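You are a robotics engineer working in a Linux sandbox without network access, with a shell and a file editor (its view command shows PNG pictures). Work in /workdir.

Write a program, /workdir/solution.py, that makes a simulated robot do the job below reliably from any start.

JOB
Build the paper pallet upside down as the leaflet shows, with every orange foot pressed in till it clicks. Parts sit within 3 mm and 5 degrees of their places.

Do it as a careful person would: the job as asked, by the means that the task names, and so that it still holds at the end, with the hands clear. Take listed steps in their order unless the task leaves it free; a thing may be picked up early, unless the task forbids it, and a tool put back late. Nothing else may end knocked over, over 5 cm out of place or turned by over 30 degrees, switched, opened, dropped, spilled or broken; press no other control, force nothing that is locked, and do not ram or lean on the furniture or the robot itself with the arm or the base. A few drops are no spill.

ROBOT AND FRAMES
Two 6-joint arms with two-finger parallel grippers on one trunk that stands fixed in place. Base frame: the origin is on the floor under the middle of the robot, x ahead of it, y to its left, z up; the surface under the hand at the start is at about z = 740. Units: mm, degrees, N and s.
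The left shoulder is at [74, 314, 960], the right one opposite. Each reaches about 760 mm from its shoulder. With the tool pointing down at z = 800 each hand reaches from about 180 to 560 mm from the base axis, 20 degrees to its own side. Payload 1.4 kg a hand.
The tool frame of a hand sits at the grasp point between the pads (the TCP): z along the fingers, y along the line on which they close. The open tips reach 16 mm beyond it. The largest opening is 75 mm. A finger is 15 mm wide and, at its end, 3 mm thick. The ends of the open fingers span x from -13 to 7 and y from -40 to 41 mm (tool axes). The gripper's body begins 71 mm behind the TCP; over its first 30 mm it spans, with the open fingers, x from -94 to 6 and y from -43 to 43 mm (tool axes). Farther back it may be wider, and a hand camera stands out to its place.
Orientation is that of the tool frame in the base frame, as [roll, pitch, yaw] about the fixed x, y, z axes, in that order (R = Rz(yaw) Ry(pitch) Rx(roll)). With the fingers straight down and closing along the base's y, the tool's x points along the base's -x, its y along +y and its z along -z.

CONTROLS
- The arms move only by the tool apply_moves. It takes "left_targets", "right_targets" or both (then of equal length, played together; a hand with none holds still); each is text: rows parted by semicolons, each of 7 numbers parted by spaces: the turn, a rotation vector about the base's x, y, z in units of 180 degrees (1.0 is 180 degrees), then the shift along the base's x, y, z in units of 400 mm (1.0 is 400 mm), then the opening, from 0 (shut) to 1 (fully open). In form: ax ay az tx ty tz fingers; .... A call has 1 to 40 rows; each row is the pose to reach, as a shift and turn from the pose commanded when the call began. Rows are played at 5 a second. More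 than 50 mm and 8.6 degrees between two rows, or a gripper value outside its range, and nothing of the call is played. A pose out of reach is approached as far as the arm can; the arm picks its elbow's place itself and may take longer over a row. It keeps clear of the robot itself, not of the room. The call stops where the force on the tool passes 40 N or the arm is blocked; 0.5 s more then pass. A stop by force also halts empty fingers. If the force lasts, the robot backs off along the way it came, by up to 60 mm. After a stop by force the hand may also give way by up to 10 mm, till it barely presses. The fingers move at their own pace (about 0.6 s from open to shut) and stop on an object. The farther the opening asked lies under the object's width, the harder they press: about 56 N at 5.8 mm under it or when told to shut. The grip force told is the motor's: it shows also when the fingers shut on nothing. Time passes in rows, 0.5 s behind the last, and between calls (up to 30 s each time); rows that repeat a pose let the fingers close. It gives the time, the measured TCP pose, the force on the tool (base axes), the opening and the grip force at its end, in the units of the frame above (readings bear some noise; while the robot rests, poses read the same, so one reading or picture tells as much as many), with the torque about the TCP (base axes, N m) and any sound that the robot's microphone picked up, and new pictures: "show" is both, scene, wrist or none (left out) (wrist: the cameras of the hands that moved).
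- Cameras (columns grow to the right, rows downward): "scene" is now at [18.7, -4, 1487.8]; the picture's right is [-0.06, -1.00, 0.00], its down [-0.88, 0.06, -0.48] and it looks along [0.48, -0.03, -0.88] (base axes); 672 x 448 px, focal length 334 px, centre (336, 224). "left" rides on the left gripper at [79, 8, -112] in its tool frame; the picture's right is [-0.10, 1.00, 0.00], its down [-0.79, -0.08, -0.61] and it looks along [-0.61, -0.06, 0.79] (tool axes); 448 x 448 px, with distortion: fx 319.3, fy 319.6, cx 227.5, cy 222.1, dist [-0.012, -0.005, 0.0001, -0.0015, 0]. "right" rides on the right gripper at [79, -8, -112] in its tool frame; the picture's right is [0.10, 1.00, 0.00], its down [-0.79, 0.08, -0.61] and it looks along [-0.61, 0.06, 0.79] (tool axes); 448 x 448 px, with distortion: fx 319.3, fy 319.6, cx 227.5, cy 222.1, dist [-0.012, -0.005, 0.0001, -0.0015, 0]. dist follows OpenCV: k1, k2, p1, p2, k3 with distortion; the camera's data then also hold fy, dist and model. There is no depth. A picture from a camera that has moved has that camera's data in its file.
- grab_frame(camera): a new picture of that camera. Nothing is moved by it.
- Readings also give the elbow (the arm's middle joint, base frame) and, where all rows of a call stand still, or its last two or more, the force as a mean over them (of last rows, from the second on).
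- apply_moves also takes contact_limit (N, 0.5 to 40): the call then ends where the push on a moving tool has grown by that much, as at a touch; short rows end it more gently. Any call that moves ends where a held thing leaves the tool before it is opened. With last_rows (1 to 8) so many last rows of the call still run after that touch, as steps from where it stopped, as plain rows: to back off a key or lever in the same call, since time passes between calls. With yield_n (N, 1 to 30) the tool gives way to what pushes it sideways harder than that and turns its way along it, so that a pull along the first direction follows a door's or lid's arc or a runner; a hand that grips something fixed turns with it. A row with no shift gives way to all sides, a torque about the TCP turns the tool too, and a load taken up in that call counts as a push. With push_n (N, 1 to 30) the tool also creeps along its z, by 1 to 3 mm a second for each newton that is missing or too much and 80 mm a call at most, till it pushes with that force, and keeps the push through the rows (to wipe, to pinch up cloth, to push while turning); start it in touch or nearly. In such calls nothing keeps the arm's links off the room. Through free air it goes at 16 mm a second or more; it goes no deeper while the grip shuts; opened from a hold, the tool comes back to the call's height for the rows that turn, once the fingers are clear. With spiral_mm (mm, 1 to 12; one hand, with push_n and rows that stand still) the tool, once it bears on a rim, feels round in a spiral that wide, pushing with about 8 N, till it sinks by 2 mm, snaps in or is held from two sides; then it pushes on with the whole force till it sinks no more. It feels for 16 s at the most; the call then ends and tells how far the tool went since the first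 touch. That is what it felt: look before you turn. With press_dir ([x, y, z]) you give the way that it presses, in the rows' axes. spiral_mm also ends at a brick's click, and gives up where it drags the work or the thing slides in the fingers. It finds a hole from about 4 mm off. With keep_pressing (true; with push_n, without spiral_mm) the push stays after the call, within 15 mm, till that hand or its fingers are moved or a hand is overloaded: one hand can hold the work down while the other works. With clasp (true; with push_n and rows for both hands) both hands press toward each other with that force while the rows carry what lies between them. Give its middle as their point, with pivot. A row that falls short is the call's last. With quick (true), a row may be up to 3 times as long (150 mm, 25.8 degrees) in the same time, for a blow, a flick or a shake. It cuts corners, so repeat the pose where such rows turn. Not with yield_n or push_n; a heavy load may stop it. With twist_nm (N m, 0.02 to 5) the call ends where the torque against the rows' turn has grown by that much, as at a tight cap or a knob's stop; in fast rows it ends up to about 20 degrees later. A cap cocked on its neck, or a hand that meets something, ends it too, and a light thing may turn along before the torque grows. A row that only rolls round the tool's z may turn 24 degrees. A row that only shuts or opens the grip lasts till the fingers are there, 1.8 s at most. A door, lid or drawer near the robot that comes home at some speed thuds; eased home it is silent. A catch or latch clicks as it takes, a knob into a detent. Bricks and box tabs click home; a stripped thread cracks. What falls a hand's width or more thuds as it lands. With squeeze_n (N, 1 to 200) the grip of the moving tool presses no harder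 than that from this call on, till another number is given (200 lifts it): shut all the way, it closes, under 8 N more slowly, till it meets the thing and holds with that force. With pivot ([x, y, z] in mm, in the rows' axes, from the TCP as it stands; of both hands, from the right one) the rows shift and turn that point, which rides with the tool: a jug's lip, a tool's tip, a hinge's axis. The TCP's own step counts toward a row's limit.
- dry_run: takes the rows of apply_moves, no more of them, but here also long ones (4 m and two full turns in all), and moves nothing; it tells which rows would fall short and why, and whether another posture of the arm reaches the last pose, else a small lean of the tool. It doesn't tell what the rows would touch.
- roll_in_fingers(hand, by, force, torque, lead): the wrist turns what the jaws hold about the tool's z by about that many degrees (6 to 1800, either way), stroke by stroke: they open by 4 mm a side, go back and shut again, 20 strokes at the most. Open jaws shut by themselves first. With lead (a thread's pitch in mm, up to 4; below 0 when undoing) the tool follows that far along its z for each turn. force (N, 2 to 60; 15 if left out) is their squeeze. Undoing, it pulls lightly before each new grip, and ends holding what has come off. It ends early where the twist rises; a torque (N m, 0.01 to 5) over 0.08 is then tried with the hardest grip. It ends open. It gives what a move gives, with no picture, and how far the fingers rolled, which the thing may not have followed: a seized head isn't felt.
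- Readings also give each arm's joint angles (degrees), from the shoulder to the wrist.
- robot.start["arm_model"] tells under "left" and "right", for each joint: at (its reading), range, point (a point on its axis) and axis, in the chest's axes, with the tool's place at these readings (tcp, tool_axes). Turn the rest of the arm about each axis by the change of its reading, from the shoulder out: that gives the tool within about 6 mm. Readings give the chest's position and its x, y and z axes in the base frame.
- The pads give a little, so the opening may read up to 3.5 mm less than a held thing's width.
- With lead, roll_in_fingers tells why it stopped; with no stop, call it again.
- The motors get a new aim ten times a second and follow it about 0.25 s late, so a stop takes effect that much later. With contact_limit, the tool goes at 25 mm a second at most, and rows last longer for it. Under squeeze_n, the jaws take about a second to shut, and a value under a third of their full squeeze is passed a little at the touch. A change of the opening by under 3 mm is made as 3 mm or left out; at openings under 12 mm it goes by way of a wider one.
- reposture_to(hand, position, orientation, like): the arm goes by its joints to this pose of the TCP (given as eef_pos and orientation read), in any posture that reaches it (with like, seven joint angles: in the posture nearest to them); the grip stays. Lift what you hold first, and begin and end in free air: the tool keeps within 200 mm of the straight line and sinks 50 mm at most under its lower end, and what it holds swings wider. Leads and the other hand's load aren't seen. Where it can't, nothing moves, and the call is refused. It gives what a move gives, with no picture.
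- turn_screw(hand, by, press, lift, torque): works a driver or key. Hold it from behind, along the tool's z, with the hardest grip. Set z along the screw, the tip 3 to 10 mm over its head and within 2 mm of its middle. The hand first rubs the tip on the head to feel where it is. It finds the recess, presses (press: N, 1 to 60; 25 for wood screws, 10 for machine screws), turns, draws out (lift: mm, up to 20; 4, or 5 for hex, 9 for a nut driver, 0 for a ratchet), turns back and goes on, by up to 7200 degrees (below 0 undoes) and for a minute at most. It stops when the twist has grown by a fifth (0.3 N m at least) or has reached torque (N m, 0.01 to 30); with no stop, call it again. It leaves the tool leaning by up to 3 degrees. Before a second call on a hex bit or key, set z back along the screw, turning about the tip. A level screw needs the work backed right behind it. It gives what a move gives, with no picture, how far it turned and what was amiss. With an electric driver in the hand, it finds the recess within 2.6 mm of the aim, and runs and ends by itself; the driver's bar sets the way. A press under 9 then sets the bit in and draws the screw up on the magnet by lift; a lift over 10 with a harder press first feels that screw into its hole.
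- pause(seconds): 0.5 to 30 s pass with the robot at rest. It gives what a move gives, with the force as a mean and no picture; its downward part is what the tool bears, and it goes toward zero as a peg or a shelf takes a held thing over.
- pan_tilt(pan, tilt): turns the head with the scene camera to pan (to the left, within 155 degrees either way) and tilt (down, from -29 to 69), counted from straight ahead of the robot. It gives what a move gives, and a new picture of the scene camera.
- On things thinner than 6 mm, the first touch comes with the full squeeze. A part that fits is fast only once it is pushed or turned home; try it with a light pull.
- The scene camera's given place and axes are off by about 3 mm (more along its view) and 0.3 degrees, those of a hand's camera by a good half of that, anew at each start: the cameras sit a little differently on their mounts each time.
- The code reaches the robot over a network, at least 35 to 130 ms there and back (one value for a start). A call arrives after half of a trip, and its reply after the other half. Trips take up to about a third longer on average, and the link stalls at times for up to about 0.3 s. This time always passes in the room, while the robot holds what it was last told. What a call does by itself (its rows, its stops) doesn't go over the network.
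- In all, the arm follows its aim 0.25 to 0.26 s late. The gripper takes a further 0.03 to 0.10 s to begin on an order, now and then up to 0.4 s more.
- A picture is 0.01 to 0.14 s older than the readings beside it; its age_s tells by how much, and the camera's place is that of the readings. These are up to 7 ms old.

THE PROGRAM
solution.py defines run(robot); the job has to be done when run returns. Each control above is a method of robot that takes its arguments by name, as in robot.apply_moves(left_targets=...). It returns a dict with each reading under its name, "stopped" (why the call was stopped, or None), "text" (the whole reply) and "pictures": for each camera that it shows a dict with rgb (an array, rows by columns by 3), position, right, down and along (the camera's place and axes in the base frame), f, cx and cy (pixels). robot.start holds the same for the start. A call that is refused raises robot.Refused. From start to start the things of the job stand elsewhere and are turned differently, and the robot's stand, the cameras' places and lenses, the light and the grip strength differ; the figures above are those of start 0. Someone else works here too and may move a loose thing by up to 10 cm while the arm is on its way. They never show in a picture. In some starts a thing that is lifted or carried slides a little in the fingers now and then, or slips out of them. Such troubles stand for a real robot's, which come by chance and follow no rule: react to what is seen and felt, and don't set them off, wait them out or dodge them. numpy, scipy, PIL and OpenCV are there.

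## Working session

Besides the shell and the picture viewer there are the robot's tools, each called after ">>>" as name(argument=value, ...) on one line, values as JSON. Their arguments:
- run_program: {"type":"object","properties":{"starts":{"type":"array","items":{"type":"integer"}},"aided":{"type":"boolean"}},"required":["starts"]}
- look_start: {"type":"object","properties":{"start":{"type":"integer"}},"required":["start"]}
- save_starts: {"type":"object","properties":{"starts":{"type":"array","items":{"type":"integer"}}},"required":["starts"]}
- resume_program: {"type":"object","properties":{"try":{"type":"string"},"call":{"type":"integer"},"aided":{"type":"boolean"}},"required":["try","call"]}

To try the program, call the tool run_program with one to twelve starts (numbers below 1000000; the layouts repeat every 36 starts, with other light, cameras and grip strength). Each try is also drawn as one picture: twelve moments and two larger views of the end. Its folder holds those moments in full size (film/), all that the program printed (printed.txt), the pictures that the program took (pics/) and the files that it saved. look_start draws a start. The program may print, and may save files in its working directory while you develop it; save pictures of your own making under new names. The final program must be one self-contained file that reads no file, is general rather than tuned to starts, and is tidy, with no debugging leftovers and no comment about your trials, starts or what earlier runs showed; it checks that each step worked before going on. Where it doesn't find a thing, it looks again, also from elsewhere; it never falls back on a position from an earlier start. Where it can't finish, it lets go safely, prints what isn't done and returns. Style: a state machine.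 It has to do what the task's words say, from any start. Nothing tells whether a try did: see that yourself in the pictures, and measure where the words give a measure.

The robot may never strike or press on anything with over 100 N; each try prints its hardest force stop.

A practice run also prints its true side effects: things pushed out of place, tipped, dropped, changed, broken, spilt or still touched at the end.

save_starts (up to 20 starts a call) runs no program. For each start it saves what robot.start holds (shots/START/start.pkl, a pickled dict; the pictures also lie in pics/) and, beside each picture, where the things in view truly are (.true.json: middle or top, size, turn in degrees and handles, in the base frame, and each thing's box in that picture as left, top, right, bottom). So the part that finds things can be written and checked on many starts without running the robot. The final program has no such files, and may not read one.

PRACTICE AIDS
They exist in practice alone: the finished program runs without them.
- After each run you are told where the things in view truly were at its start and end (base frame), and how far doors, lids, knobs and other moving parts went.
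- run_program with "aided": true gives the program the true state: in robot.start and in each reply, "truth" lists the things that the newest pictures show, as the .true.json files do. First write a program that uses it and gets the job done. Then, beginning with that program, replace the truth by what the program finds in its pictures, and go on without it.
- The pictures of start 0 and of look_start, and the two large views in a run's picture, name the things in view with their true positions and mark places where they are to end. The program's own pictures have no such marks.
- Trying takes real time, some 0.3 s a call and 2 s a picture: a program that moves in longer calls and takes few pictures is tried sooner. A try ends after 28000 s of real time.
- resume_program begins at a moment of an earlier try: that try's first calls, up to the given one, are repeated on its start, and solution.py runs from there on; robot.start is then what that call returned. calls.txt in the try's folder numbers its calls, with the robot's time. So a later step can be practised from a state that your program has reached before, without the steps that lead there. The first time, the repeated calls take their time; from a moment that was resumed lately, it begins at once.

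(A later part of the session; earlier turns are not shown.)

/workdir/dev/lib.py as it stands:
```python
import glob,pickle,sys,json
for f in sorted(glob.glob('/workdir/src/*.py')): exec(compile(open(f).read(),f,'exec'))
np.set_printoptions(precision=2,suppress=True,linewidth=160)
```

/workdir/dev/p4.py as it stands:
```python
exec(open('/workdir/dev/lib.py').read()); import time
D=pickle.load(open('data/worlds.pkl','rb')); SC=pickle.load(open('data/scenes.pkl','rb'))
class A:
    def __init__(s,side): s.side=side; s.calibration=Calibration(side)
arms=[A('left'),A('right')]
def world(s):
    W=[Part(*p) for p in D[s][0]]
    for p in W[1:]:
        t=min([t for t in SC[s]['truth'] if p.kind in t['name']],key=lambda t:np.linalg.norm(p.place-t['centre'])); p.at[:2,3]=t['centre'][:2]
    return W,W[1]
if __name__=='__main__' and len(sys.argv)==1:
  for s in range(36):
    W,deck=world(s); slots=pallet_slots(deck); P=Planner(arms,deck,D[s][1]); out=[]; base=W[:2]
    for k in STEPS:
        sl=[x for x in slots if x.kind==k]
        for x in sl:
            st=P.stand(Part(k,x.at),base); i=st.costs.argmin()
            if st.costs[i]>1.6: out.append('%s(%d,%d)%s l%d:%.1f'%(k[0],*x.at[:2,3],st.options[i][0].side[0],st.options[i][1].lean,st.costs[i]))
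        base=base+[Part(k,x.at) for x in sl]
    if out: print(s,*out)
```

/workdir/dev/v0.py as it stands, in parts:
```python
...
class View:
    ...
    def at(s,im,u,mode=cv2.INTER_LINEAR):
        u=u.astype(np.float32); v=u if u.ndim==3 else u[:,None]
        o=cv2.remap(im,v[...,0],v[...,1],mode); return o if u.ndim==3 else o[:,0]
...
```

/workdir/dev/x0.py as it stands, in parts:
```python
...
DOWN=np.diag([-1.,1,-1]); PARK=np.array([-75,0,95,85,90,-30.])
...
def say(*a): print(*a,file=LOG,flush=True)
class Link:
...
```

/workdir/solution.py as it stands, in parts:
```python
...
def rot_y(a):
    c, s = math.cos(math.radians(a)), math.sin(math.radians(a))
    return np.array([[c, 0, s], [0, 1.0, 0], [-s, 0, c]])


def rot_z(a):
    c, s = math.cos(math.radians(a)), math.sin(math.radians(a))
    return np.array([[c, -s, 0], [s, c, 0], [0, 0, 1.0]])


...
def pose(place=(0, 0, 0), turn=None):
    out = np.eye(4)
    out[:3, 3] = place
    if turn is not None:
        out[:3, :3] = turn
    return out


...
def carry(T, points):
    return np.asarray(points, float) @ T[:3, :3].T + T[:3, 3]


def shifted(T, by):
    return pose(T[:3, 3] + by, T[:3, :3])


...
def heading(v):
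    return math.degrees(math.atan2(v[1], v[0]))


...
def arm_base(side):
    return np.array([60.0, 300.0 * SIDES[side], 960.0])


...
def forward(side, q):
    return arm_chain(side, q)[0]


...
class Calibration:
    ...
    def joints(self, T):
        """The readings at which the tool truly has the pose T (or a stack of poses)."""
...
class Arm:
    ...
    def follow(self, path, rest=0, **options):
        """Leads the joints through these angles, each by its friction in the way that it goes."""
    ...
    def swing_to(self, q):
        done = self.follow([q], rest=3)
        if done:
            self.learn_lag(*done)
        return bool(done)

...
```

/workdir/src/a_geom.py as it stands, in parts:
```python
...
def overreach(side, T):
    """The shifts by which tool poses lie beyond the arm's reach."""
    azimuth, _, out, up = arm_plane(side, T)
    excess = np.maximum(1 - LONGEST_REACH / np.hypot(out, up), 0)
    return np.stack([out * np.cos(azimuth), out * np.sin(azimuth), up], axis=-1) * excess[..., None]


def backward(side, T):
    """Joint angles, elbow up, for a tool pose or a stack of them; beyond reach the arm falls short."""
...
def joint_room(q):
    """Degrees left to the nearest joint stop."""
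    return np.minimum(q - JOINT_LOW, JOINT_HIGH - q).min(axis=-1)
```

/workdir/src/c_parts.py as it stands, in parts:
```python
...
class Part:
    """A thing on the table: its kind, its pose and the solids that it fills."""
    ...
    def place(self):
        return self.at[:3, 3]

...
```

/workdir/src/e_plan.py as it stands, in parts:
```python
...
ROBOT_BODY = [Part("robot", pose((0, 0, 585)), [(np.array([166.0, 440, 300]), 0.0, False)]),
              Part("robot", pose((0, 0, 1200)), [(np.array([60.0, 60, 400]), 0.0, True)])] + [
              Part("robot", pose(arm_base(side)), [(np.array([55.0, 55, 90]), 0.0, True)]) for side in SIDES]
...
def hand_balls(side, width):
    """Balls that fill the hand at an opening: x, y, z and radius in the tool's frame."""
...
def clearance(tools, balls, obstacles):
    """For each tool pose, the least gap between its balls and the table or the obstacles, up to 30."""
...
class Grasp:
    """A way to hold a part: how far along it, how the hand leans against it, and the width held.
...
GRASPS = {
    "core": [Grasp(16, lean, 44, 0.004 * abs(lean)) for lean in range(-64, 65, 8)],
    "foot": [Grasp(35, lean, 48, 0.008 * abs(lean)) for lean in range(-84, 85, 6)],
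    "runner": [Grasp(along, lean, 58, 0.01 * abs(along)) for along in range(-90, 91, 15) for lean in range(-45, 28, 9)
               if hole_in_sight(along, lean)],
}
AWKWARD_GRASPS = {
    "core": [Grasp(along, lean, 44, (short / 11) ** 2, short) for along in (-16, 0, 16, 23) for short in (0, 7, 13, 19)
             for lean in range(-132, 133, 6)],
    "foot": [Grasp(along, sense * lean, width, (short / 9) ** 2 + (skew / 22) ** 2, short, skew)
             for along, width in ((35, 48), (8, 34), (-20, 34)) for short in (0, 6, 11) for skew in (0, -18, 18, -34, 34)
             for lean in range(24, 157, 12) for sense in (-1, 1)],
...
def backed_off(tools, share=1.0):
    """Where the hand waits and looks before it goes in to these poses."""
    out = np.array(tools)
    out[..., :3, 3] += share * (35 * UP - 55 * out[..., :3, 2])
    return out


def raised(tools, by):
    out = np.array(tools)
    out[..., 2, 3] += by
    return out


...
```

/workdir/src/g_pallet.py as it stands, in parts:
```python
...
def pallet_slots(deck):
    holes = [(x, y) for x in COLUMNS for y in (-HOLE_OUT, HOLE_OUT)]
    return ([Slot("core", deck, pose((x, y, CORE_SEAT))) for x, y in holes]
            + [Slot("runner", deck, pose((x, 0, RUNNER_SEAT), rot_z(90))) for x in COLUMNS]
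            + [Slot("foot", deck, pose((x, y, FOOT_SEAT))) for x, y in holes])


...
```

View /workdir/dev/a.png

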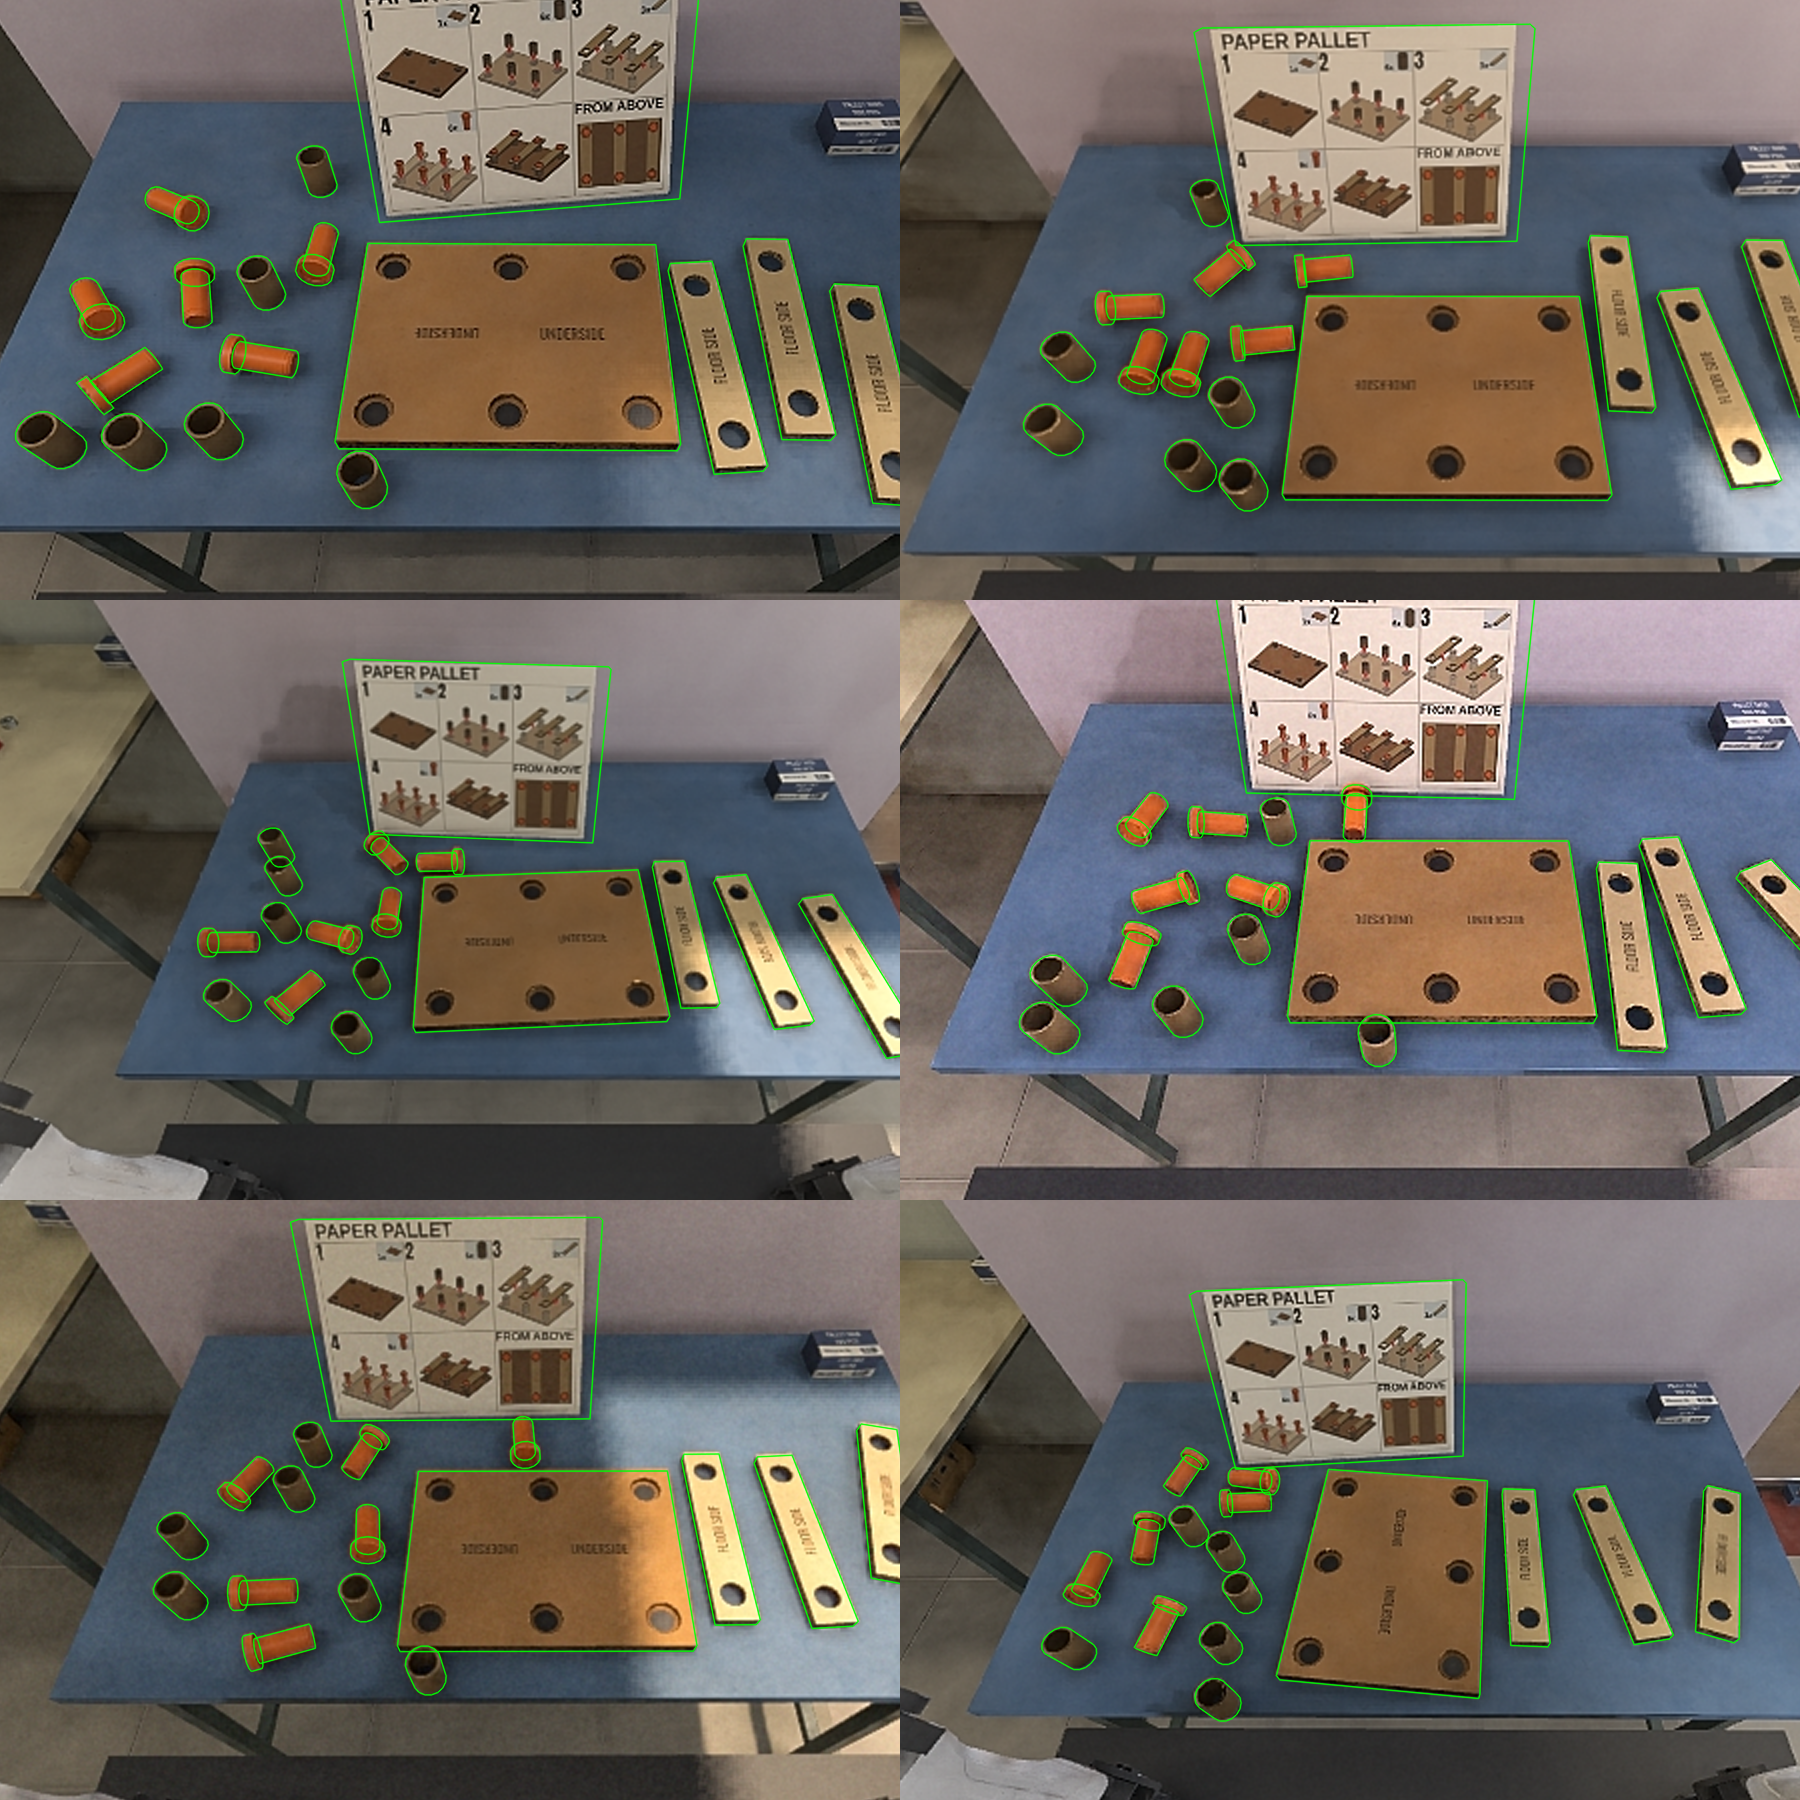

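```bash
cd /workdir && cat > dev/p5.py <<'E'
import sys; sys.argv.append('x'); exec(open('/workdir/dev/p4.py').read())
def why(part,grasps,obst,top=4):
    rows=[]
    for arm in arms:
        for g in grasps:
            tools=g.tools(part,arm.side)
            ways=np.array([tools,backed_off(tools,.35),backed_off(tools),raised(tools,70)]); b=overreach(arm.side,ways); ways[...,:3,3]-=b; b=np.linalg.norm(b,axis=-1)
            J=backward(arm.side,ways); room=np.minimum(joint_room(J[0]),joint_room(J[1:]).min(0)+2)
            for i in np.flatnonzero((b[0]<15)&(room>-10)&(tools[:,2,2]<.15)):
                gs=[clearance(ways[:3,i],hand_balls(arm.side,g.opening),o).min() for o in ([],obst)]
                bad=b[0,i]+max(0,b[1,i]-4)+max(0,3-room[i])+max(0,.5-gs[1])
                rows.append((bad,arm.side,g,i,b[:2,i],room[i],J[0,i],gs,ways[:3,i]))
    for bad,h,g,i,b,room,J,gs,w in sorted(rows,key=lambda r:r[0])[:top]:
        o=min(obst,key=lambda o:clearance(w,hand_balls(h,g.opening),[o]).min())
        print('  %.1f'%bad,h,g.along,g.lean,g.short,g.skew,i,'beyond',b,'room %.0f'%room,J.round(),np.round(gs,1),o.kind)
for s,k in ((15,2),(23,0),(24,0),(27,2)):
    W,deck=world(s); slots=pallet_slots(deck); print(s,slots[6+k].at[:3,3])
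    why(Part('runner',slots[6+k].at),GRASPS['runner'],W[:2]+[Part('core',x.at) for x in slots[:6]]+ROBOT_BODY)
    why(Part('runner',slots[6+k].at),[Grasp(a,l,58) for a in range(-120,121,15) for l in range(-54,55,9)],W[:2]+[Part('core',x.at) for x in slots[:6]]+ROBOT_BODY)
for s,xy in ((1,(816,311)),(10,(784,305)),(30,(754,343)),(14,(761,372))):
    W,deck=world(s); p=min(W,key=lambda p:np.linalg.norm(p.place[:2]-xy)); print(s,p.kind,p.place); why(p,AWKWARD_GRASPS[p.kind],W[:2]+[p]+ROBOT_BODY)
E
python dev/p5.py
```

```text
15 [611.41   0.77 812.  ]
  0.7 left -90 -45 0.0 0.0 1 beyond [0.73 3.09] room 15 [ 13.  76.  23.  63.  48. -65.] [30.  20.1] core
  3.6 left 90 27 0.0 0.0 0 beyond [2.32 5.29] room 8 [ 10.  78.  23.  71.  64. 107.] [30.  14.8] core
  5.6 left -75 -45 0.0 0.0 1 beyond [3.85 5.76] room 16 [ 14.  76.  23.  62.  48. -64.] [30.  25.1] core
  9.6 left 75 27 0.0 0.0 0 beyond [5.43 8.13] room 9 [ 12.  78.  23.  70.  64. 108.] [30.  15.3] core
  0.0 left -120 -54 0.0 0.0 1 beyond [0. 0.] room 16 [  8.  68.  43.  52.  38. -69.] [30. 14.] core
  0.0 left -120 -45 0.0 0.0 1 beyond [0. 0.] room 12 [ 10.  72.  31.  62.  47. -69.] [30.  14.1] core
  0.0 left -105 -54 0.0 0.0 1 beyond [0. 0.] room 18 [  9.  69.  42.  51.  38. -67.] [30. 16.] core
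  0.0 left -105 -45 0.0 0.0 1 beyond [0.   0.86] room 13 [ 11.  74.  28.  63.  47. -67.] [30.  15.9] core
23 [612.81  -7.74 812.  ]
  20.0 right -90 -45 0.0 0.0 1 beyond [10.45 13.54] room 12 [ 12.  76.  23.  66.  47. -70.] [30. 11.] core
  23.3 right 90 27 0.0 0.0 0 beyond [11.96 15.31] room 7 [  9.  78.  23.  73.  64. 103.] [30.   5.7] core
  24.1 right -75 -45 0.0 0.0 1 beyond [12.71 15.36] room 14 [ 13.  76.  23.  65.  47. -68.] [30. 18.] core
  27.6 right 75 27 0.0 0.0 0 beyond [14.27 17.37] room 8 [ 11.  78.  23.  72.  64. 105.] [30.   8.5] core
  0.0 right -120 -54 0.0 0.0 1 beyond [0.   3.18] room 10 [  7.  77.  25.  65.  37. -74.] [30. 14.] core
  0.0 right -105 -54 0.0 0.0 1 beyond [0.   2.77] room 12 [  8.  77.  25.  63.  37. -72.] [30. 16.] core
  0.0 right -90 -54 0.0 0.0 1 beyond [0.   2.84] room 15 [ 10.  78.  24.  62.  38. -69.] [30.  20.8] core
  0.0 right 45 54 0.0 0.0 0 beyond [0. 0.] room 8 [  9.  82.  32.  51.  38. 110.] [30.  3.] core
24 [282.28 -63.5  812.  ]
  0.0 left -90 -45 0.0 0.0 1 beyond [0. 0.] room 35 [ 41.  11. 140.  -7.  60. -35.] [30.  20.8] core
  0.0 left -90 -36 0.0 0.0 1 beyond [0. 0.] room 42 [ 45.  13. 133.   6.  67. -36.] [30.  20.8] core
  0.0 left -90 -27 0.0 0.0 1 beyond [0. 0.] room 50 [ 48.  16. 125.  17.  73. -36.] [30.  20.3] core
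  0.0 left -90 -18 0.0 0.0 1 beyond [0. 0.] room 43 [ 51.  20. 117.  28.  80. -35.] [30.  19.2] core
  0.0 left -120 -54 0.0 0.0 1 beyond [0. 0.] room 24 [ 33.   9. 151. -19.  49. -39.] [30. 14.] core
  0.0 left -120 -45 0.0 0.0 1 beyond [0. 0.] room 30 [ 37.   7. 145.  -5.  57. -40.] [30.  14.1] core
  0.0 left -120 -36 0.0 0.0 1 beyond [0. 0.] room 37 [ 41.   9. 138.   7.  65. -40.] [30.  14.3] core
  0.0 left -120 -27 0.0 0.0 1 beyond [0. 0.] room 45 [ 44.  12. 130.  17.  72. -39.] [30.  14.6] core
27 [215.34 -76.57 812.  ]
  5.7 left -90 -45 0.0 0.0 0 beyond [0. 0.] room 29 [ 50.   7. 146.  -9.  61. -34.] [30.  -5.2] robot
  6.3 left -90 -36 0.0 0.0 0 beyond [0. 0.] room 37 [ 54.   8. 138.   4.  68. -34.] [30.  -5.8] robot
  6.7 left -75 -45 0.0 0.0 0 beyond [0. 0.] room 31 [ 52.   9. 144.  -9.  62. -32.] [30.  -6.2] robot
  6.9 left -90 -27 0.0 0.0 0 beyond [0. 0.] room 44 [ 57.  12. 131.  16.  74. -34.] [30.  -6.4] robot
  3.8 left -120 -45 0.0 0.0 0 beyond [0. 0.] room 25 [ 45.   3. 150.  -6.  58. -39.] [30.  -3.3] robot
  4.2 left -120 -54 0.0 0.0 0 beyond [0. 0.] room 19 [ 41.   4. 156. -20.  50. -38.] [30.  -3.7] robot
  4.3 left -120 -36 0.0 0.0 0 beyond [0. 0.] room 32 [ 49.   4. 143.   5.  66. -38.] [30.  -3.8] robot
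  4.8 left -105 -45 0.0 0.0 0 beyond [0. 0.] room 27 [ 48.   5. 148.  -8.  59. -36.] [30.  -4.3] robot
1 core [816. 311. 770.]
  1.0 left 23 -66 19 0.0 0 beyond [1.05 0.  ] room 21 [-1. 88. 23.  3. 90. -0.] [9.  8.5] core
  1.4 left 16 -66 19 0.0 0 beyond [1.41 0.  ] room 21 [-1. 89. 23.  2. 90. -0.] [2. 2.] leaflet
  5.6 left 23 -66 19 0.0 1 beyond [5.6 0. ] room 21 [  2.  88.  23.   4. 104.   6.] [9.2 8.1] core
  5.6 left 23 -66 19 0.0 29 beyond [5.6 0. ] room 21 [-4. 88. 23.  4. 76. -6.] [9.2 8.1] core
10 core [784. 305. 770.]
  0.0 left 0 -60 13 0.0 0 beyond [0. 0.] room 36 [-0. 81. 38.  1. 90.  0.] [0.6 0.6] leaflet
  0.0 left 0 -60 13 0.0 1 beyond [0. 0.] room 31 [  2.  84.  33.   4. 103.   7.] [0.6 0.6] leaflet
  0.0 left 0 -60 13 0.0 29 beyond [0. 0.] room 31 [-3. 84. 33.  4. 77. -7.] [0.6 0.6] leaflet
  0.0 left 0 -60 19 0.0 0 beyond [0. 0.] room 39 [-0. 79. 43. -1. 90. -0.] [3.6 3.6] leaflet
30 core [754. 343. 770.]
  0.0 left -16 -54 19 0.0 28 beyond [0. 0.] room 34 [ -9.  80.  37.  12.  67. -18.] [5.2 3.3] leaflet
  0.0 left 0 -60 13 0.0 27 beyond [0. 0.] room 23 [-11.  86.  25.  17.  53. -26.] [0.6 0.6] leaflet
  0.0 left 0 -60 13 0.0 28 beyond [0. 0.] room 42 [ -9.  76.  48.  -1.  65. -16.] [0.6 0.6] leaflet
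  0.0 left 0 -54 13 0.0 28 beyond [0. 0.] room 25 [ -8.  81.  33.  16.  67. -18.] [17.7  2. ] leaflet
14 foot [761. 372. 761.]
  1.4 left 35 -120 11 34 12 beyond [0. 0.] room 37 [ -3.  81.  41.   5. 124.  52.] [-0.9 -0.9] leaflet
  2.0 left 35 -108 11 34 12 beyond [2. 0.] room 21 [ -6.  86.  23.  24. 112.  53.] [0.6 0.6] leaflet
  2.1 left 8 84 11 0 26 beyond [0. 0.] room 29 [ -2.  79.  43.  10.  94. -89.] [-1.6 -1.6] leaflet
  2.2 left 8 -84 11 0 11 beyond [0. 0.] room 33 [-10.  79.  42.  11.  88.  85.] [-1.7 -1.7] leaflet
```

```bash
cd /workdir && cat dev/e7.py; head -c 5000 runs/013_start6/log.txt; echo; tail -40 runs/012_start6/log.txt | cut -c1-250
```

```text
def run(robot):
    link=Link(robot); a=link.arms['left']; a.aim_known=True; D=[]
    try:
        for q0 in ([36,58,55,45,88,0],[10,15,115,45,70,40]):
            q0=np.array(q0,float); q0[1]-=8; a.swing_to(q0); base=a.aim.copy(); off=np.zeros(6)
            for step,n,rows in ((.25,14,1),(-.25,16,1),(.25,16,3),(-1,5,1),(0,4,3),(1,5,1),(0,3,3),(-.1,30,1)):
                for k in range(n):
                    off+=step; a.play([base+off]*rows); D.append((step,rows,a.aim.copy(),backward('left',a.read_pose()),a._read_joints(),link.reply['time']))
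    finally: pickle.dump(D,open('steps.pkl','wb'))

F6 tool [285.05 -45.28 848.15] F [-2.   2.1  8.6] lag [ 0.08  3.21  1.62 -1.38  0.09 -0.27]
F6 ([285.0, -46.0, 792.0], 33.0, 0) tool [285.05 -45.28 848.15] w 0.0 F [-2.   2.1  8.6] 0.0 t 181.3
F9 tool [284.86 -44.99 847.73] F [-0.2  0.  12.6] lag [ 0.06  4.05  1.92 -1.5   0.11 -0.22]
F9 ([285.0, -46.0, 792.0], 33.0, 0) tool [284.86 -44.99 847.73] w 0.0 F [-0.2  0.  12.6] 0.0 t 182.5
F12 tool [284.77 -44.79 847.29] F [-1.   0.9 14.8] lag [ 0.07  4.78  2.44 -1.84  0.12 -0.23]
F12 ([285.0, -46.0, 792.0], 33.0, 1) tool [284.77 -44.79 847.29] w 0.0 F [-1.   0.9 14.8] 0.0 t 183.7
F15 tool [284.34 -44.28 846.7 ] F [-0.3  0.5 17.5] lag [ 0.04  5.51  2.89 -2.27  0.13 -0.24]
F15 ([285.0, -45.0, 792.0], 33.0, 1) tool [284.34 -44.28 846.7 ] w 0.0 F [-0.3  0.5 17.5] 0.0 t 185.0
   call 143 apply_moves {} None {'heard': 'snap'}
F18 tool [284.32 -44.29 845.4 ] F [ 0.7  0.3 19.9] lag [ 0.03  6.17  3.31 -2.33  0.14 -0.25]
F18 ([285.0, -45.0, 791.0], 33.0, 1) tool [284.32 -44.29 845.4 ] w 0.0 F [ 0.7  0.3 19.9] 0.1 t 186.2
F22 tool [283.75 -43.87 845.1 ] F [ 0.6 -0.2 23.8] lag [ 0.    7.37  3.67 -2.54  0.17 -0.29]
F22 ([285.0, -45.0, 791.0], 33.0, 1) tool [283.75 -43.87 845.1 ] w 0.0 F [ 0.6 -0.2 23.8] 0.0 t 187.5
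F26 tool [282.76 -42.77 843.53] F [ 1.6 -1.1 27. ] lag [-0.04  8.31  4.06 -2.93  0.17 -0.23]
F26 ([285.0, -45.0, 791.0], 33.0, 1) tool [282.76 -42.77 843.53] w 0.0 F [ 1.6 -1.1 27. ] 0.2 t 188.7
F30 tool [282.23 -41.81 839.66] F [ 0.8 -1.  29.1] lag [ 0.01  8.87  4.63 -3.2   0.18 -0.3 ]
F30 ([285.0, -45.0, 791.0], 33.0, 1) tool [282.23 -41.81 839.66] w 0.0 F [ 0.8 -1.  29.1] 0.0 t 190.0
   call 152 apply_moves {} None {'heard': 'pop'}
pressed ([286.0, -46.0, 793.0], 31.0, 0) tool [284.97 -43.9  907.41] w 0.0 F [-2.   1.6 -1.7] 0.0 t 193.2
plan foot 3.186029667462987
left 35 -78 [10.59 48.76 88.12 51.63 76.98 -4.67] [ 24.6   46.97 105.4  -44.12  41.89 -13.86]
see pick [54  0 15 63 21  0  0] [46.  0.  6. 58. 21.  0.  0.] [ 0.97  1.94  0.35  0.02 -0.23  0.21]
see pick2 [29  0  0  0 65  2  0  0] [27.  0.  0.  0. 59.  0.  0.  0.] [ 0.19 -1.15  0.23 -0.05 -0.08 -0.14]
gripped ([369.0, 208.0, 760.0], -103.0, 84) tool [401.77 202.53 766.86] w 47.0 F [-4.5  1.2  0.9] 23.1 t 203.6
see lifted [35  0  0  5 16  0  0] [28.  0.  0.  1. 16.  0.  0.] [ 1.12 -0.57  0.13 -0.03 -0.24 -0.04]
   held [46] [43.] [ 0.66 -0.01  1.29  0.08  0.28 -0.36] [0.29 0.14 0.47 0.69 0.69 0.24]
see high [0. 0. 0. 0.] [0. 0. 0. 0.] [ 0. -0.  0. -0. -0. -0.]
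   held [49] [36.] [-0.45  1.36  2.86  0.02 -0.58 -0.21] [0.46 0.18 0.66 0.68 0.89 0.28]
see hover [0. 0. 0. 0. 0. 0.] [0. 0. 0. 0. 0. 0.] [ 0.  0.  0. -0. -0.  0.]
   held [59] [42.] [-1.64 -0.21  1.62  0.03 -0.14 -0.1 ] [0.23 0.19 0.45 0.68 0.92 0.27]
miss [  0.31   0.59 -49.85   0.05   0.04   0.06]
hover ([505.0, -35.0, 868.0], -162.0, 0) tool [501.06 -29.66 900.6 ] w 47.0 F [ 0.2 -1.1  3.2] 23.1 t 215.9
down tool [503.   -38.39 888.2 ] F [-4.3  0.8  8.5] lag [-0.26  3.13  1.25  3.48  2.75 -1.23]
miss [ -3.94  11.79 -38.54   4.15   5.17   3.03]
down ([506.0, -41.0, 859.0], -164.0, 6) tool [503.   -38.39 888.2 ] w 47.0 F [-4.3  0.8  8.5] 23.3 t 220.3
released ([513.0, -48.0, 851.0], -165.0, 21) tool [498.39 -31.29 849.73] w 64.0 F [-0.2 -0.3  0.9] 0.1 t 222.1
see placed [ 0  0  0  0 49 45  0] [ 0.  0.  0.  0. 17.  6.  0.] [ 0.47  1.59 -1.74  0.09  0.21  0.2 ]
seen at [505.93 -38.53 819.  ] goal [504.93 -37.16 819.  ]
left ([513.0, -48.0, 851.0], -165.0, 21) tool [485.53  21.94 898.2 ] w 64.0 F [ 3.  -1.7 -1.3] 0.0 t 224.2
NO WAY
```

```bash
cd /workdir && cat > dev/t3.py <<'E'
exec(open('/workdir/dev/lib.py').read())
D=pickle.load(open('runs/013_start6/steps.pkl','rb')); n=len(D)//2
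for o in (0,n):
    for i in list(range(o+28,o+46))+list(range(o+n-30,o+n-4)):
        print(D[i][0],D[i][1],'dq',D[i][3]-D[i-1][3],'lag',D[i][2]-D[i][3])
    print()
E
python dev/t3.py
```

```text
-0.25 1 dq [-0.18  0.01 -0.2   0.09 -0.19 -0.16] lag [-0.41 -1.99 -0.77 -1.   -0.62 -0.57]
-0.25 1 dq [-0.23 -0.41 -0.27 -0.19 -0.36 -0.46] lag [-0.43 -1.83 -0.74 -1.05 -0.5  -0.36]
0.25 3 dq [-0.01 -0.46  0.   -0.65 -0.02  0.  ] lag [-0.17 -1.12 -0.5  -0.16 -0.23 -0.11]
0.25 3 dq [ 0.12 -0.07  0.16 -0.1   0.11  0.02] lag [-0.04 -0.81 -0.41  0.19 -0.09  0.12]
0.25 3 dq [ 0.08  0.08 -0.15  0.17 -0.01 -0.02] lag [ 0.13 -0.64 -0.01  0.27  0.17  0.39]
0.25 3 dq [ 0.11 -0.11  0.55 -0.05  0.06  0.09] lag [ 0.27 -0.27 -0.31  0.56  0.35  0.54]
0.25 3 dq [ 0.05  0.05 -0.07  0.11  0.08  0.31] lag [ 0.47 -0.07  0.01  0.7   0.53  0.49]
0.25 3 dq [ 0.19  0.03  0.07 -0.02  0.19  0.34] lag [0.52 0.15 0.18 0.97 0.58 0.39]
0.25 3 dq [ 0.29 -0.02  0.1   0.22  0.2  -0.01] lag [0.48 0.42 0.34 1.   0.64 0.65]
0.25 3 dq [0.13 0.01 0.57 0.11 0.21 0.38] lag [0.6  0.66 0.01 1.15 0.68 0.52]
0.25 3 dq [ 0.39  0.15 -0.29  1.23  0.48  0.35] lag [0.46 0.76 0.55 0.17 0.46 0.42]
0.25 3 dq [ 0.06 -0.22  0.67 -0.35  0.08 -0.04] lag [0.65 1.23 0.12 0.77 0.63 0.71]
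0.25 3 dq [ 0.41  0.29 -0.08  0.39  0.57  0.55] lag [0.49 1.19 0.45 0.63 0.31 0.41]
0.25 3 dq [ 0.11  0.37  0.07  0.26 -0.01  0.01] lag [0.63 1.07 0.64 0.62 0.57 0.65]
0.25 3 dq [ 0.46 -0.07  0.91 -0.03  0.38  0.42] lag [ 0.43  1.4  -0.02  0.91  0.44  0.48]
0.25 3 dq [ 0.19  0.4  -0.05  0.36  0.08 -0.  ] lag [0.49 1.25 0.28 0.8  0.61 0.73]
0.25 3 dq [0.27 0.1  0.1  0.11 0.33 0.53] lag [0.46 1.4  0.44 0.94 0.54 0.45]
0.25 3 dq [ 0.29  0.57 -0.01  0.46  0.26  0.01] lag [0.42 1.09 0.7  0.73 0.53 0.69]
-0.1 1 dq [-0.04  0.01  0.19  0.1  -0.03 -0.03] lag [0.3  1.25 0.26 0.41 0.59 0.48]
-0.1 1 dq [-0.01 -0.05  0.2  -0.15  0.04  0.09] lag [ 0.21  1.2  -0.04  0.47  0.46  0.29]
-0.1 1 dq [-0.05  0.01 -0.04  0.03 -0.02 -0.04] lag [ 0.16  1.09 -0.1   0.34  0.37  0.23]
-0.1 1 dq [-0.02  0.01  0.01  0.08 -0.01 -0.02] lag [ 0.08  0.99 -0.22  0.15  0.29  0.15]
-0.1 1 dq [-0.06  0.03 -0.08  0.15  0.01  0.04] lag [ 0.03  0.86 -0.24 -0.09  0.17  0.01]
-0.1 1 dq [ 0.03  0.04 -0.05  0.01 -0.03 -0.07] lag [-0.1   0.72 -0.29 -0.2   0.1  -0.02]
-0.1 1 dq [-0.14  0.02 -0.06  0.04 -0.11 -0.04] lag [-0.06  0.6  -0.33 -0.34  0.12 -0.09]
-0.1 1 dq [-0.03  0.05 -0.1   0.04  0.03  0.07] lag [-0.13  0.44 -0.33 -0.48 -0.01 -0.26]
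-0.1 1 dq [-0.01 -0.13  0.23 -0.21 -0.   -0.01] lag [-0.22  0.47 -0.66 -0.38 -0.11 -0.34]
-0.1 1 dq [-0.04  0.03 -0.06  0.03 -0.01 -0.04] lag [-0.28  0.34 -0.7  -0.5  -0.2  -0.41]
-0.1 1 dq [-0.02 -0.   -0.04  0.04 -0.01 -0.01] lag [-0.36  0.24 -0.76 -0.65 -0.29 -0.49]
-0.1 1 dq [-0.01  0.06 -0.13  0.08 -0.02 -0.29] lag [-0.45  0.08 -0.73 -0.82 -0.37 -0.3 ]
-0.1 1 dq [-0.09  0.1  -0.33  0.03  0.05  0.1 ] lag [-0.47 -0.12 -0.51 -0.95 -0.52 -0.51]
-0.1 1 dq [-0.15  0.   -0.26 -0.04 -0.11 -0.05] lag [-0.41 -0.22 -0.34 -1.01 -0.51 -0.56]
-0.1 1 dq [-0.1  -0.09 -0.23 -0.38 -0.1  -0.28] lag [-0.42 -0.23 -0.21 -0.72 -0.51 -0.37]
-0.1 1 dq [-0.01  0.02 -0.06  0.04 -0.   -0.01] lag [-0.51 -0.36 -0.25 -0.87 -0.61 -0.47]
-0.1 1 dq [-0.16  0.09 -0.53  0.13 -0.31 -0.05] lag [-0.45 -0.54  0.17 -1.09 -0.4  -0.51]
-0.1 1 dq [ 0.01 -0.05 -0.33 -0.12  0.02 -0.  ] lag [-0.56 -0.59  0.4  -1.08 -0.51 -0.61]
-0.1 1 dq [-0.19 -0.01 -0.02  0.04 -0.12 -0.26] lag [-0.47 -0.68  0.32 -1.21 -0.49 -0.45]
-0.1 1 dq [-0.11 -0.05  0.07 -0.73 -0.03 -0.11] lag [-0.46 -0.73  0.15 -0.59 -0.56 -0.44]
-0.1 1 dq [-0.04  0.05  0.02 -0.38 -0.11 -0.04] lag [-0.52 -0.89  0.03 -0.31 -0.55 -0.51]
-0.1 1 dq [-0.02 -0.02  0.01  0.01 -0.01 -0.02] lag [-0.6  -0.97 -0.08 -0.42 -0.64 -0.58]
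-0.1 1 dq [-0.08 -0.12  0.28 -0.25  0.01  0.02] lag [-0.62 -0.94 -0.46 -0.26 -0.75 -0.7 ]
-0.1 1 dq [-0.32  0.07 -0.18  0.11 -0.24 -0.29] lag [-0.4  -1.12 -0.38 -0.47 -0.61 -0.51]
-0.1 1 dq [-0.03  0.03 -0.08  0.05 -0.06 -0.12] lag [-0.47 -1.25 -0.4  -0.62 -0.66 -0.5 ]
-0.1 1 dq [-0.02 -0.1   0.17 -0.17 -0.01 -0.02] lag [-0.55 -1.24 -0.67 -0.56 -0.75 -0.57]

-0.25 1 dq [-0.38 -0.12 -0.55 -0.16 -0.49 -0.13] lag [-0.5  -1.27 -0.82 -0.84 -0.73 -0.75]
-0.25 1 dq [-0.05 -0.35 -0.05 -0.34 -0.03 -0.35] lag [-0.7  -1.17 -1.02 -0.75 -0.95 -0.65]
0.25 3 dq [-0.01 -0.05 -0.   -0.09 -0.15  0.03] lag [-0.43 -0.87 -0.77 -0.42 -0.55 -0.44]
0.25 3 dq [ 0.12 -0.02 -0.08  0.05  0.16  0.09] lag [-0.3  -0.61 -0.44 -0.21 -0.46 -0.27]
0.25 3 dq [-0.01  0.03 -0.02  0.06 -0.06  0.01] lag [-0.05 -0.39 -0.18 -0.03 -0.15 -0.03]
0.25 3 dq [ 0.04  0.03 -0.01  0.   -0.01 -0.06] lag [ 0.16 -0.17  0.08  0.22  0.11  0.28]
0.25 3 dq [ 0.18 -0.05  0.12 -0.03  0.09  0.05] lag [0.24 0.13 0.22 0.5  0.27 0.47]
0.25 3 dq [ 0.01  0.02  0.02 -0.01 -0.04  0.13] lag [0.48 0.36 0.45 0.75 0.56 0.6 ]
0.25 3 dq [ 0.29  0.01 -0.08  0.72  0.25  0.12] lag [0.43 0.6  0.78 0.28 0.56 0.73]
0.25 3 dq [ 0.37 -0.02  0.72 -0.11  0.38  0.71] lag [0.31 0.87 0.31 0.64 0.43 0.27]
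0.25 3 dq [ 0.06  0.34  0.16 -0.01  0.12  0.01] lag [0.5  0.78 0.4  0.9  0.56 0.51]
0.25 3 dq [ 0.11  0.45 -0.07  0.56  0.15 -0.08] lag [0.64 0.58 0.73 0.6  0.66 0.84]
0.25 3 dq [0.38 0.08 0.25 0.42 0.35 0.7 ] lag [0.51 0.75 0.73 0.43 0.56 0.39]
0.25 3 dq [0.36 0.01 0.49 0.13 0.23 0.18] lag [0.4  0.99 0.49 0.55 0.59 0.46]
0.25 3 dq [ 0.38  0.35 -0.09  0.21  0.2   0.53] lag [0.27 0.89 0.83 0.59 0.64 0.18]
0.25 3 dq [0.09 0.51 0.2  0.28 0.06 0.01] lag [0.43 0.63 0.88 0.57 0.83 0.42]
0.25 3 dq [0.37 0.11 0.33 0.48 0.5  0.1 ] lag [0.31 0.76 0.8  0.34 0.58 0.58]
0.25 3 dq [0.12 0.06 0.66 0.2  0.17 0.43] lag [0.44 0.95 0.39 0.39 0.66 0.4 ]
-0.1 1 dq [ 0.01  0.24 -0.07  0.37  0.04  0.06] lag [ 0.74  0.54 -0.05  0.56  0.67  0.83]
-0.1 1 dq [ 0.01 -0.04  0.05 -0.01  0.    0.01] lag [ 0.63  0.48 -0.19  0.47  0.57  0.72]
-0.1 1 dq [ 0.02  0.   -0.   -0.01  0.    0.02] lag [ 0.51  0.38 -0.29  0.37  0.47  0.6 ]
-0.1 1 dq [0. 0. 0. 0. 0. 0.] lag [ 0.41  0.28 -0.39  0.27  0.37  0.5 ]
-0.1 1 dq [ 0.01  0.01 -0.04  0.02  0.    0.02] lag [ 0.29  0.17 -0.45  0.15  0.27  0.39]
-0.1 1 dq [-0.04 -0.   -0.   -0.03 -0.09 -0.12] lag [ 0.23  0.07 -0.55  0.08  0.25  0.41]
-0.1 1 dq [ 0.05  0.02 -0.15  0.04  0.07  0.04] lag [ 0.08 -0.05 -0.5  -0.06  0.08  0.26]
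-0.1 1 dq [-0.01  0.03 -0.21  0.04 -0.01  0.01] lag [-0.01 -0.18 -0.39 -0.2  -0.01  0.16]
-0.1 1 dq [ 0.01 -0.08  0.07 -0.13 -0.01  0.02] lag [-0.11 -0.2  -0.56 -0.17 -0.11  0.04]
-0.1 1 dq [-0.23  0.02 -0.08  0.06 -0.   -0.03] lag [ 0.01 -0.32 -0.58 -0.33 -0.2  -0.03]
-0.1 1 dq [-0.01  0.03 -0.06  0.03 -0.   -0.01] lag [-0.08 -0.45 -0.62 -0.46 -0.3  -0.13]
-0.1 1 dq [-0.06 -0.07 -0.14 -0.06 -0.02 -0.03] lag [-0.12 -0.48 -0.58 -0.51 -0.38 -0.19]
-0.1 1 dq [ 0.01  0.03 -0.07  0.03  0.    0.01] lag [-0.23 -0.61 -0.61 -0.64 -0.48 -0.31]
-0.1 1 dq [-0.04  0.   -0.05  0.03  0.01  0.07] lag [-0.3  -0.72 -0.66 -0.76 -0.59 -0.47]
-0.1 1 dq [-0.14 -0.07  0.11 -0.21 -0.09 -0.11] lag [-0.26 -0.74 -0.87 -0.66 -0.6  -0.46]
-0.1 1 dq [ 0.   -0.01 -0.14 -0.07  0.06  0.01] lag [-0.36 -0.84 -0.83 -0.69 -0.76 -0.58]
-0.1 1 dq [-0.07  0.07 -0.26  0.05 -0.07 -0.46] lag [-0.39 -1.   -0.67 -0.84 -0.79 -0.21]
-0.1 1 dq [-0.01 -0.03 -0.07 -0.05 -0.01  0.  ] lag [-0.48 -1.07 -0.7  -0.89 -0.88 -0.31]
-0.1 1 dq [-0.01 -0.11 -0.04 -0.21  0.05  0.01] lag [-0.57 -1.06 -0.76 -0.78 -1.02 -0.43]
-0.1 1 dq [-0.21 -0.07  0.08 -0.48 -0.39  0.01] lag [-0.46 -1.09 -0.95 -0.4  -0.74 -0.53]
-0.1 1 dq [-0.21  0.04 -0.29  0.1  -0.11 -0.19] lag [-0.35 -1.23 -0.76 -0.6  -0.72 -0.45]
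-0.1 1 dq [ 0.01 -0.34 -0.01 -0.09 -0.03  0.05] lag [-0.46 -0.98 -0.85 -0.62 -0.8  -0.6 ]
-0.1 1 dq [-0.13  0.05 -0.22 -0.07 -0.04 -0.11] lag [-0.43 -1.14 -0.73 -0.64 -0.86 -0.59]
-0.1 1 dq [-0.05 -0.26 -0.22 -0.01 -0.08 -0.22] lag [-0.48 -0.97 -0.61 -0.73 -0.88 -0.47]
-0.1 1 dq [ 0.   -0.16  0.03 -0.16 -0.02  0.03] lag [-0.58 -0.91 -0.73 -0.68 -0.97 -0.6 ]
-0.1 1 dq [ 0.04 -0.04 -0.02 -0.02  0.07  0.03] lag [-0.72 -0.97 -0.81 -0.75 -1.14 -0.73]
```

```bash
cd /workdir && cat > dev/e8.py <<'E'
def run(robot):
    link=Link(robot); a=link.arms['left']; a.aim_known=True; rnd=np.random.default_rng(1)
    link.arms['right'].aim_known=True; link.arms['right'].swing_to(PARK)
    for p,pitch in (((570,60,900),-30),((330,150,900),0),((600,0,900),-48)):
        G=pose(p,rot_z(heading(np.array(p)-arm_base('left')))@rot_y(pitch)@DOWN); a.swing_to(a.calibration.joints(raised(G,30))); say('pose',p,a.q)
        for up,side,step,rest in ((25,.8,3,1),(25,.8,6,1),(25,.8,12,1),(40,1.5,6,1),(25,.4,6,3)):
            E=[]
            for k in range(6):
                Gk=shifted(G,np.r_[rnd.uniform(-1.5,1.5,2),0]); qs=a.calibration.joints(np.array([raised(Gk,h) for h in np.r_[np.arange(up,0,-step),0]]))
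                off=np.array([1,0,0,0,1,1])*side
                a.follow([qs[0]-off]*2+[qs[0]]+list(qs),rest)
                E.append(np.r_[a.q-qs[-1],carry(forward('left',a.q),(0,0,46))-carry(forward('left',qs[-1]),(0,0,46))])
            E=np.array(E); say((up,side,step,rest),'mean',E.mean(0)[6:],'sd',E.std(0))
E
mk(){ cat src/*.py dev/x0.py dev/x1.py dev/$1.py > solution.py; }; mk e8
```

```text
(no output)
```

>>> run_program(starts=[6,9], aided=true)

```text
start 6: the program ran to its end; ended at 272 s after 94 calls; force stops 0; side effects: none; picture: runs/014_start6/film.png
truly, at the start (base frame, mm): pallet deck middle [395.0, -41.0, 750.0], turned -88.0 degrees; pallet core middle [275.0, 246.0, 770.0], turned -22.0 degrees; pallet core middle [332.0, 405.0, 770.0], turned -172.0 degrees; pallet core middle [342.0, 514.0, 770.0], turned 121.0 degrees; pallet core middle [594.0, 46.0, 770.0], turned 95.0 degrees; pallet core middle [446.0, 451.0, 770.0], turned -96.0 degrees; pallet core middle [542.0, 434.0, 770.0], turned 37.0 degrees; pallet runner middle [413.0, -300.0, 748.0], turned -89.0 degrees; pallet runner middle [450.0, -422.0, 748.0], turned -90.0 degrees; pallet runner middle [384.0, -558.0, 748.0], turned 102.0 degrees; pallet foot middle [369.0, 208.0, 761.0], turned -103.0 degrees; pallet foot middle [508.0, 307.0, 761.0], turned -144.0 degrees; pallet foot middle [411.0, 313.0, 761.0], turned -89.0 degrees; pallet foot middle [256.0, 364.0, 761.0], turned 21.0 degrees; pallet foot middle [604.0, 260.0, 761.0], turned 134.0 degrees; pallet foot middle [638.0, 387.0, 761.0], turned -58.0 degrees
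truly, at the end (base frame, mm): pallet deck middle [395.0, -41.0, 750.0], turned -88.0 degrees; pallet core middle [275.0, 246.0, 770.0], turned -22.0 degrees; pallet core middle [332.0, 405.0, 770.0], turned -172.0 degrees; pallet core middle [342.0, 514.0, 770.0], turned 121.0 degrees; pallet core middle [594.0, 46.0, 770.0], turned 95.0 degrees; pallet core middle [446.0, 451.0, 770.0], turned -96.0 degrees; pallet core middle [542.0, 434.0, 770.0], turned 37.0 degrees; pallet runner middle [413.0, -300.0, 748.0], turned -89.0 degrees; pallet runner middle [450.0, -422.0, 748.0], turned -90.0 degrees; pallet runner middle [384.0, -558.0, 748.0], turned 102.0 degrees; pallet foot middle [369.0, 208.0, 761.0], turned -103.0 degrees; pallet foot middle [508.0, 307.0, 761.0], turned -144.0 degrees; pallet foot middle [411.0, 313.0, 761.0], turned -89.0 degrees; pallet foot middle [256.0, 364.0, 761.0], turned 21.0 degrees; pallet foot middle [604.0, 260.0, 761.0], turned 134.0 degrees; pallet foot middle [638.0, 387.0, 761.0], turned -58.0 degrees

start 9: the program ran to its end; ended at 279 s after 94 calls; force stops 0; side effects: none; picture: runs/014_start9/film.png
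truly, at the start (base frame, mm): pallet deck middle [375.0, -30.0, 750.0], turned -90.0 degrees; pallet core middle [273.0, 387.0, 770.0], turned -78.0 degrees; pallet core middle [203.0, 464.0, 770.0], turned -5.0 degrees; pallet core middle [590.0, 475.0, 770.0], turned -36.0 degrees; pallet core middle [210.0, 252.0, 770.0], turned 171.0 degrees; pallet core middle [421.0, 329.0, 770.0], turned -117.0 degrees; pallet core middle [586.0, 216.0, 770.0], turned 74.0 degrees; pallet runner middle [391.0, -289.0, 748.0], turned -86.0 degrees; pallet runner middle [371.0, -388.0, 748.0], turned -91.0 degrees; pallet runner middle [397.0, -535.0, 748.0], turned -120.0 degrees; pallet foot middle [293.0, 520.0, 761.0], turned -2.0 degrees; pallet foot middle [363.0, 439.0, 761.0], turned 118.0 degrees; pallet foot middle [328.0, 285.0, 761.0], turned -6.0 degrees; pallet foot middle [461.0, 223.0, 761.0], turned -123.0 degrees; pallet foot middle [654.0, 364.0, 761.0], turned 11.0 degrees; pallet foot middle [530.0, 364.0, 761.0], turned 65.0 degrees
truly, at the end (base frame, mm): pallet deck middle [375.0, -30.0, 750.0], turned -90.0 degrees; pallet core middle [273.0, 387.0, 770.0], turned -78.0 degrees; pallet core middle [203.0, 464.0, 770.0], turned -5.0 degrees; pallet core middle [590.0, 475.0, 770.0], turned -36.0 degrees; pallet core middle [210.0, 252.0, 770.0], turned 171.0 degrees; pallet core middle [421.0, 329.0, 770.0], turned -117.0 degrees; pallet core middle [586.0, 216.0, 770.0], turned 74.0 degrees; pallet runner middle [391.0, -289.0, 748.0], turned -86.0 degrees; pallet runner middle [371.0, -388.0, 748.0], turned -91.0 degrees; pallet runner middle [397.0, -535.0, 748.0], turned -120.0 degrees; pallet foot middle [293.0, 520.0, 761.0], turned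 -2.0 degrees; pallet foot middle [363.0, 439.0, 761.0], turned 118.0 degrees; pallet foot middle [328.0, 285.0, 761.0], turned -6.0 degrees; pallet foot middle [461.0, 223.0, 761.0], turned -123.0 degrees; pallet foot middle [654.0, 364.0, 761.0], turned 11.0 degrees; pallet leaflet middle [741.0, 63.0, 873.0], turned -94.0 degrees
```

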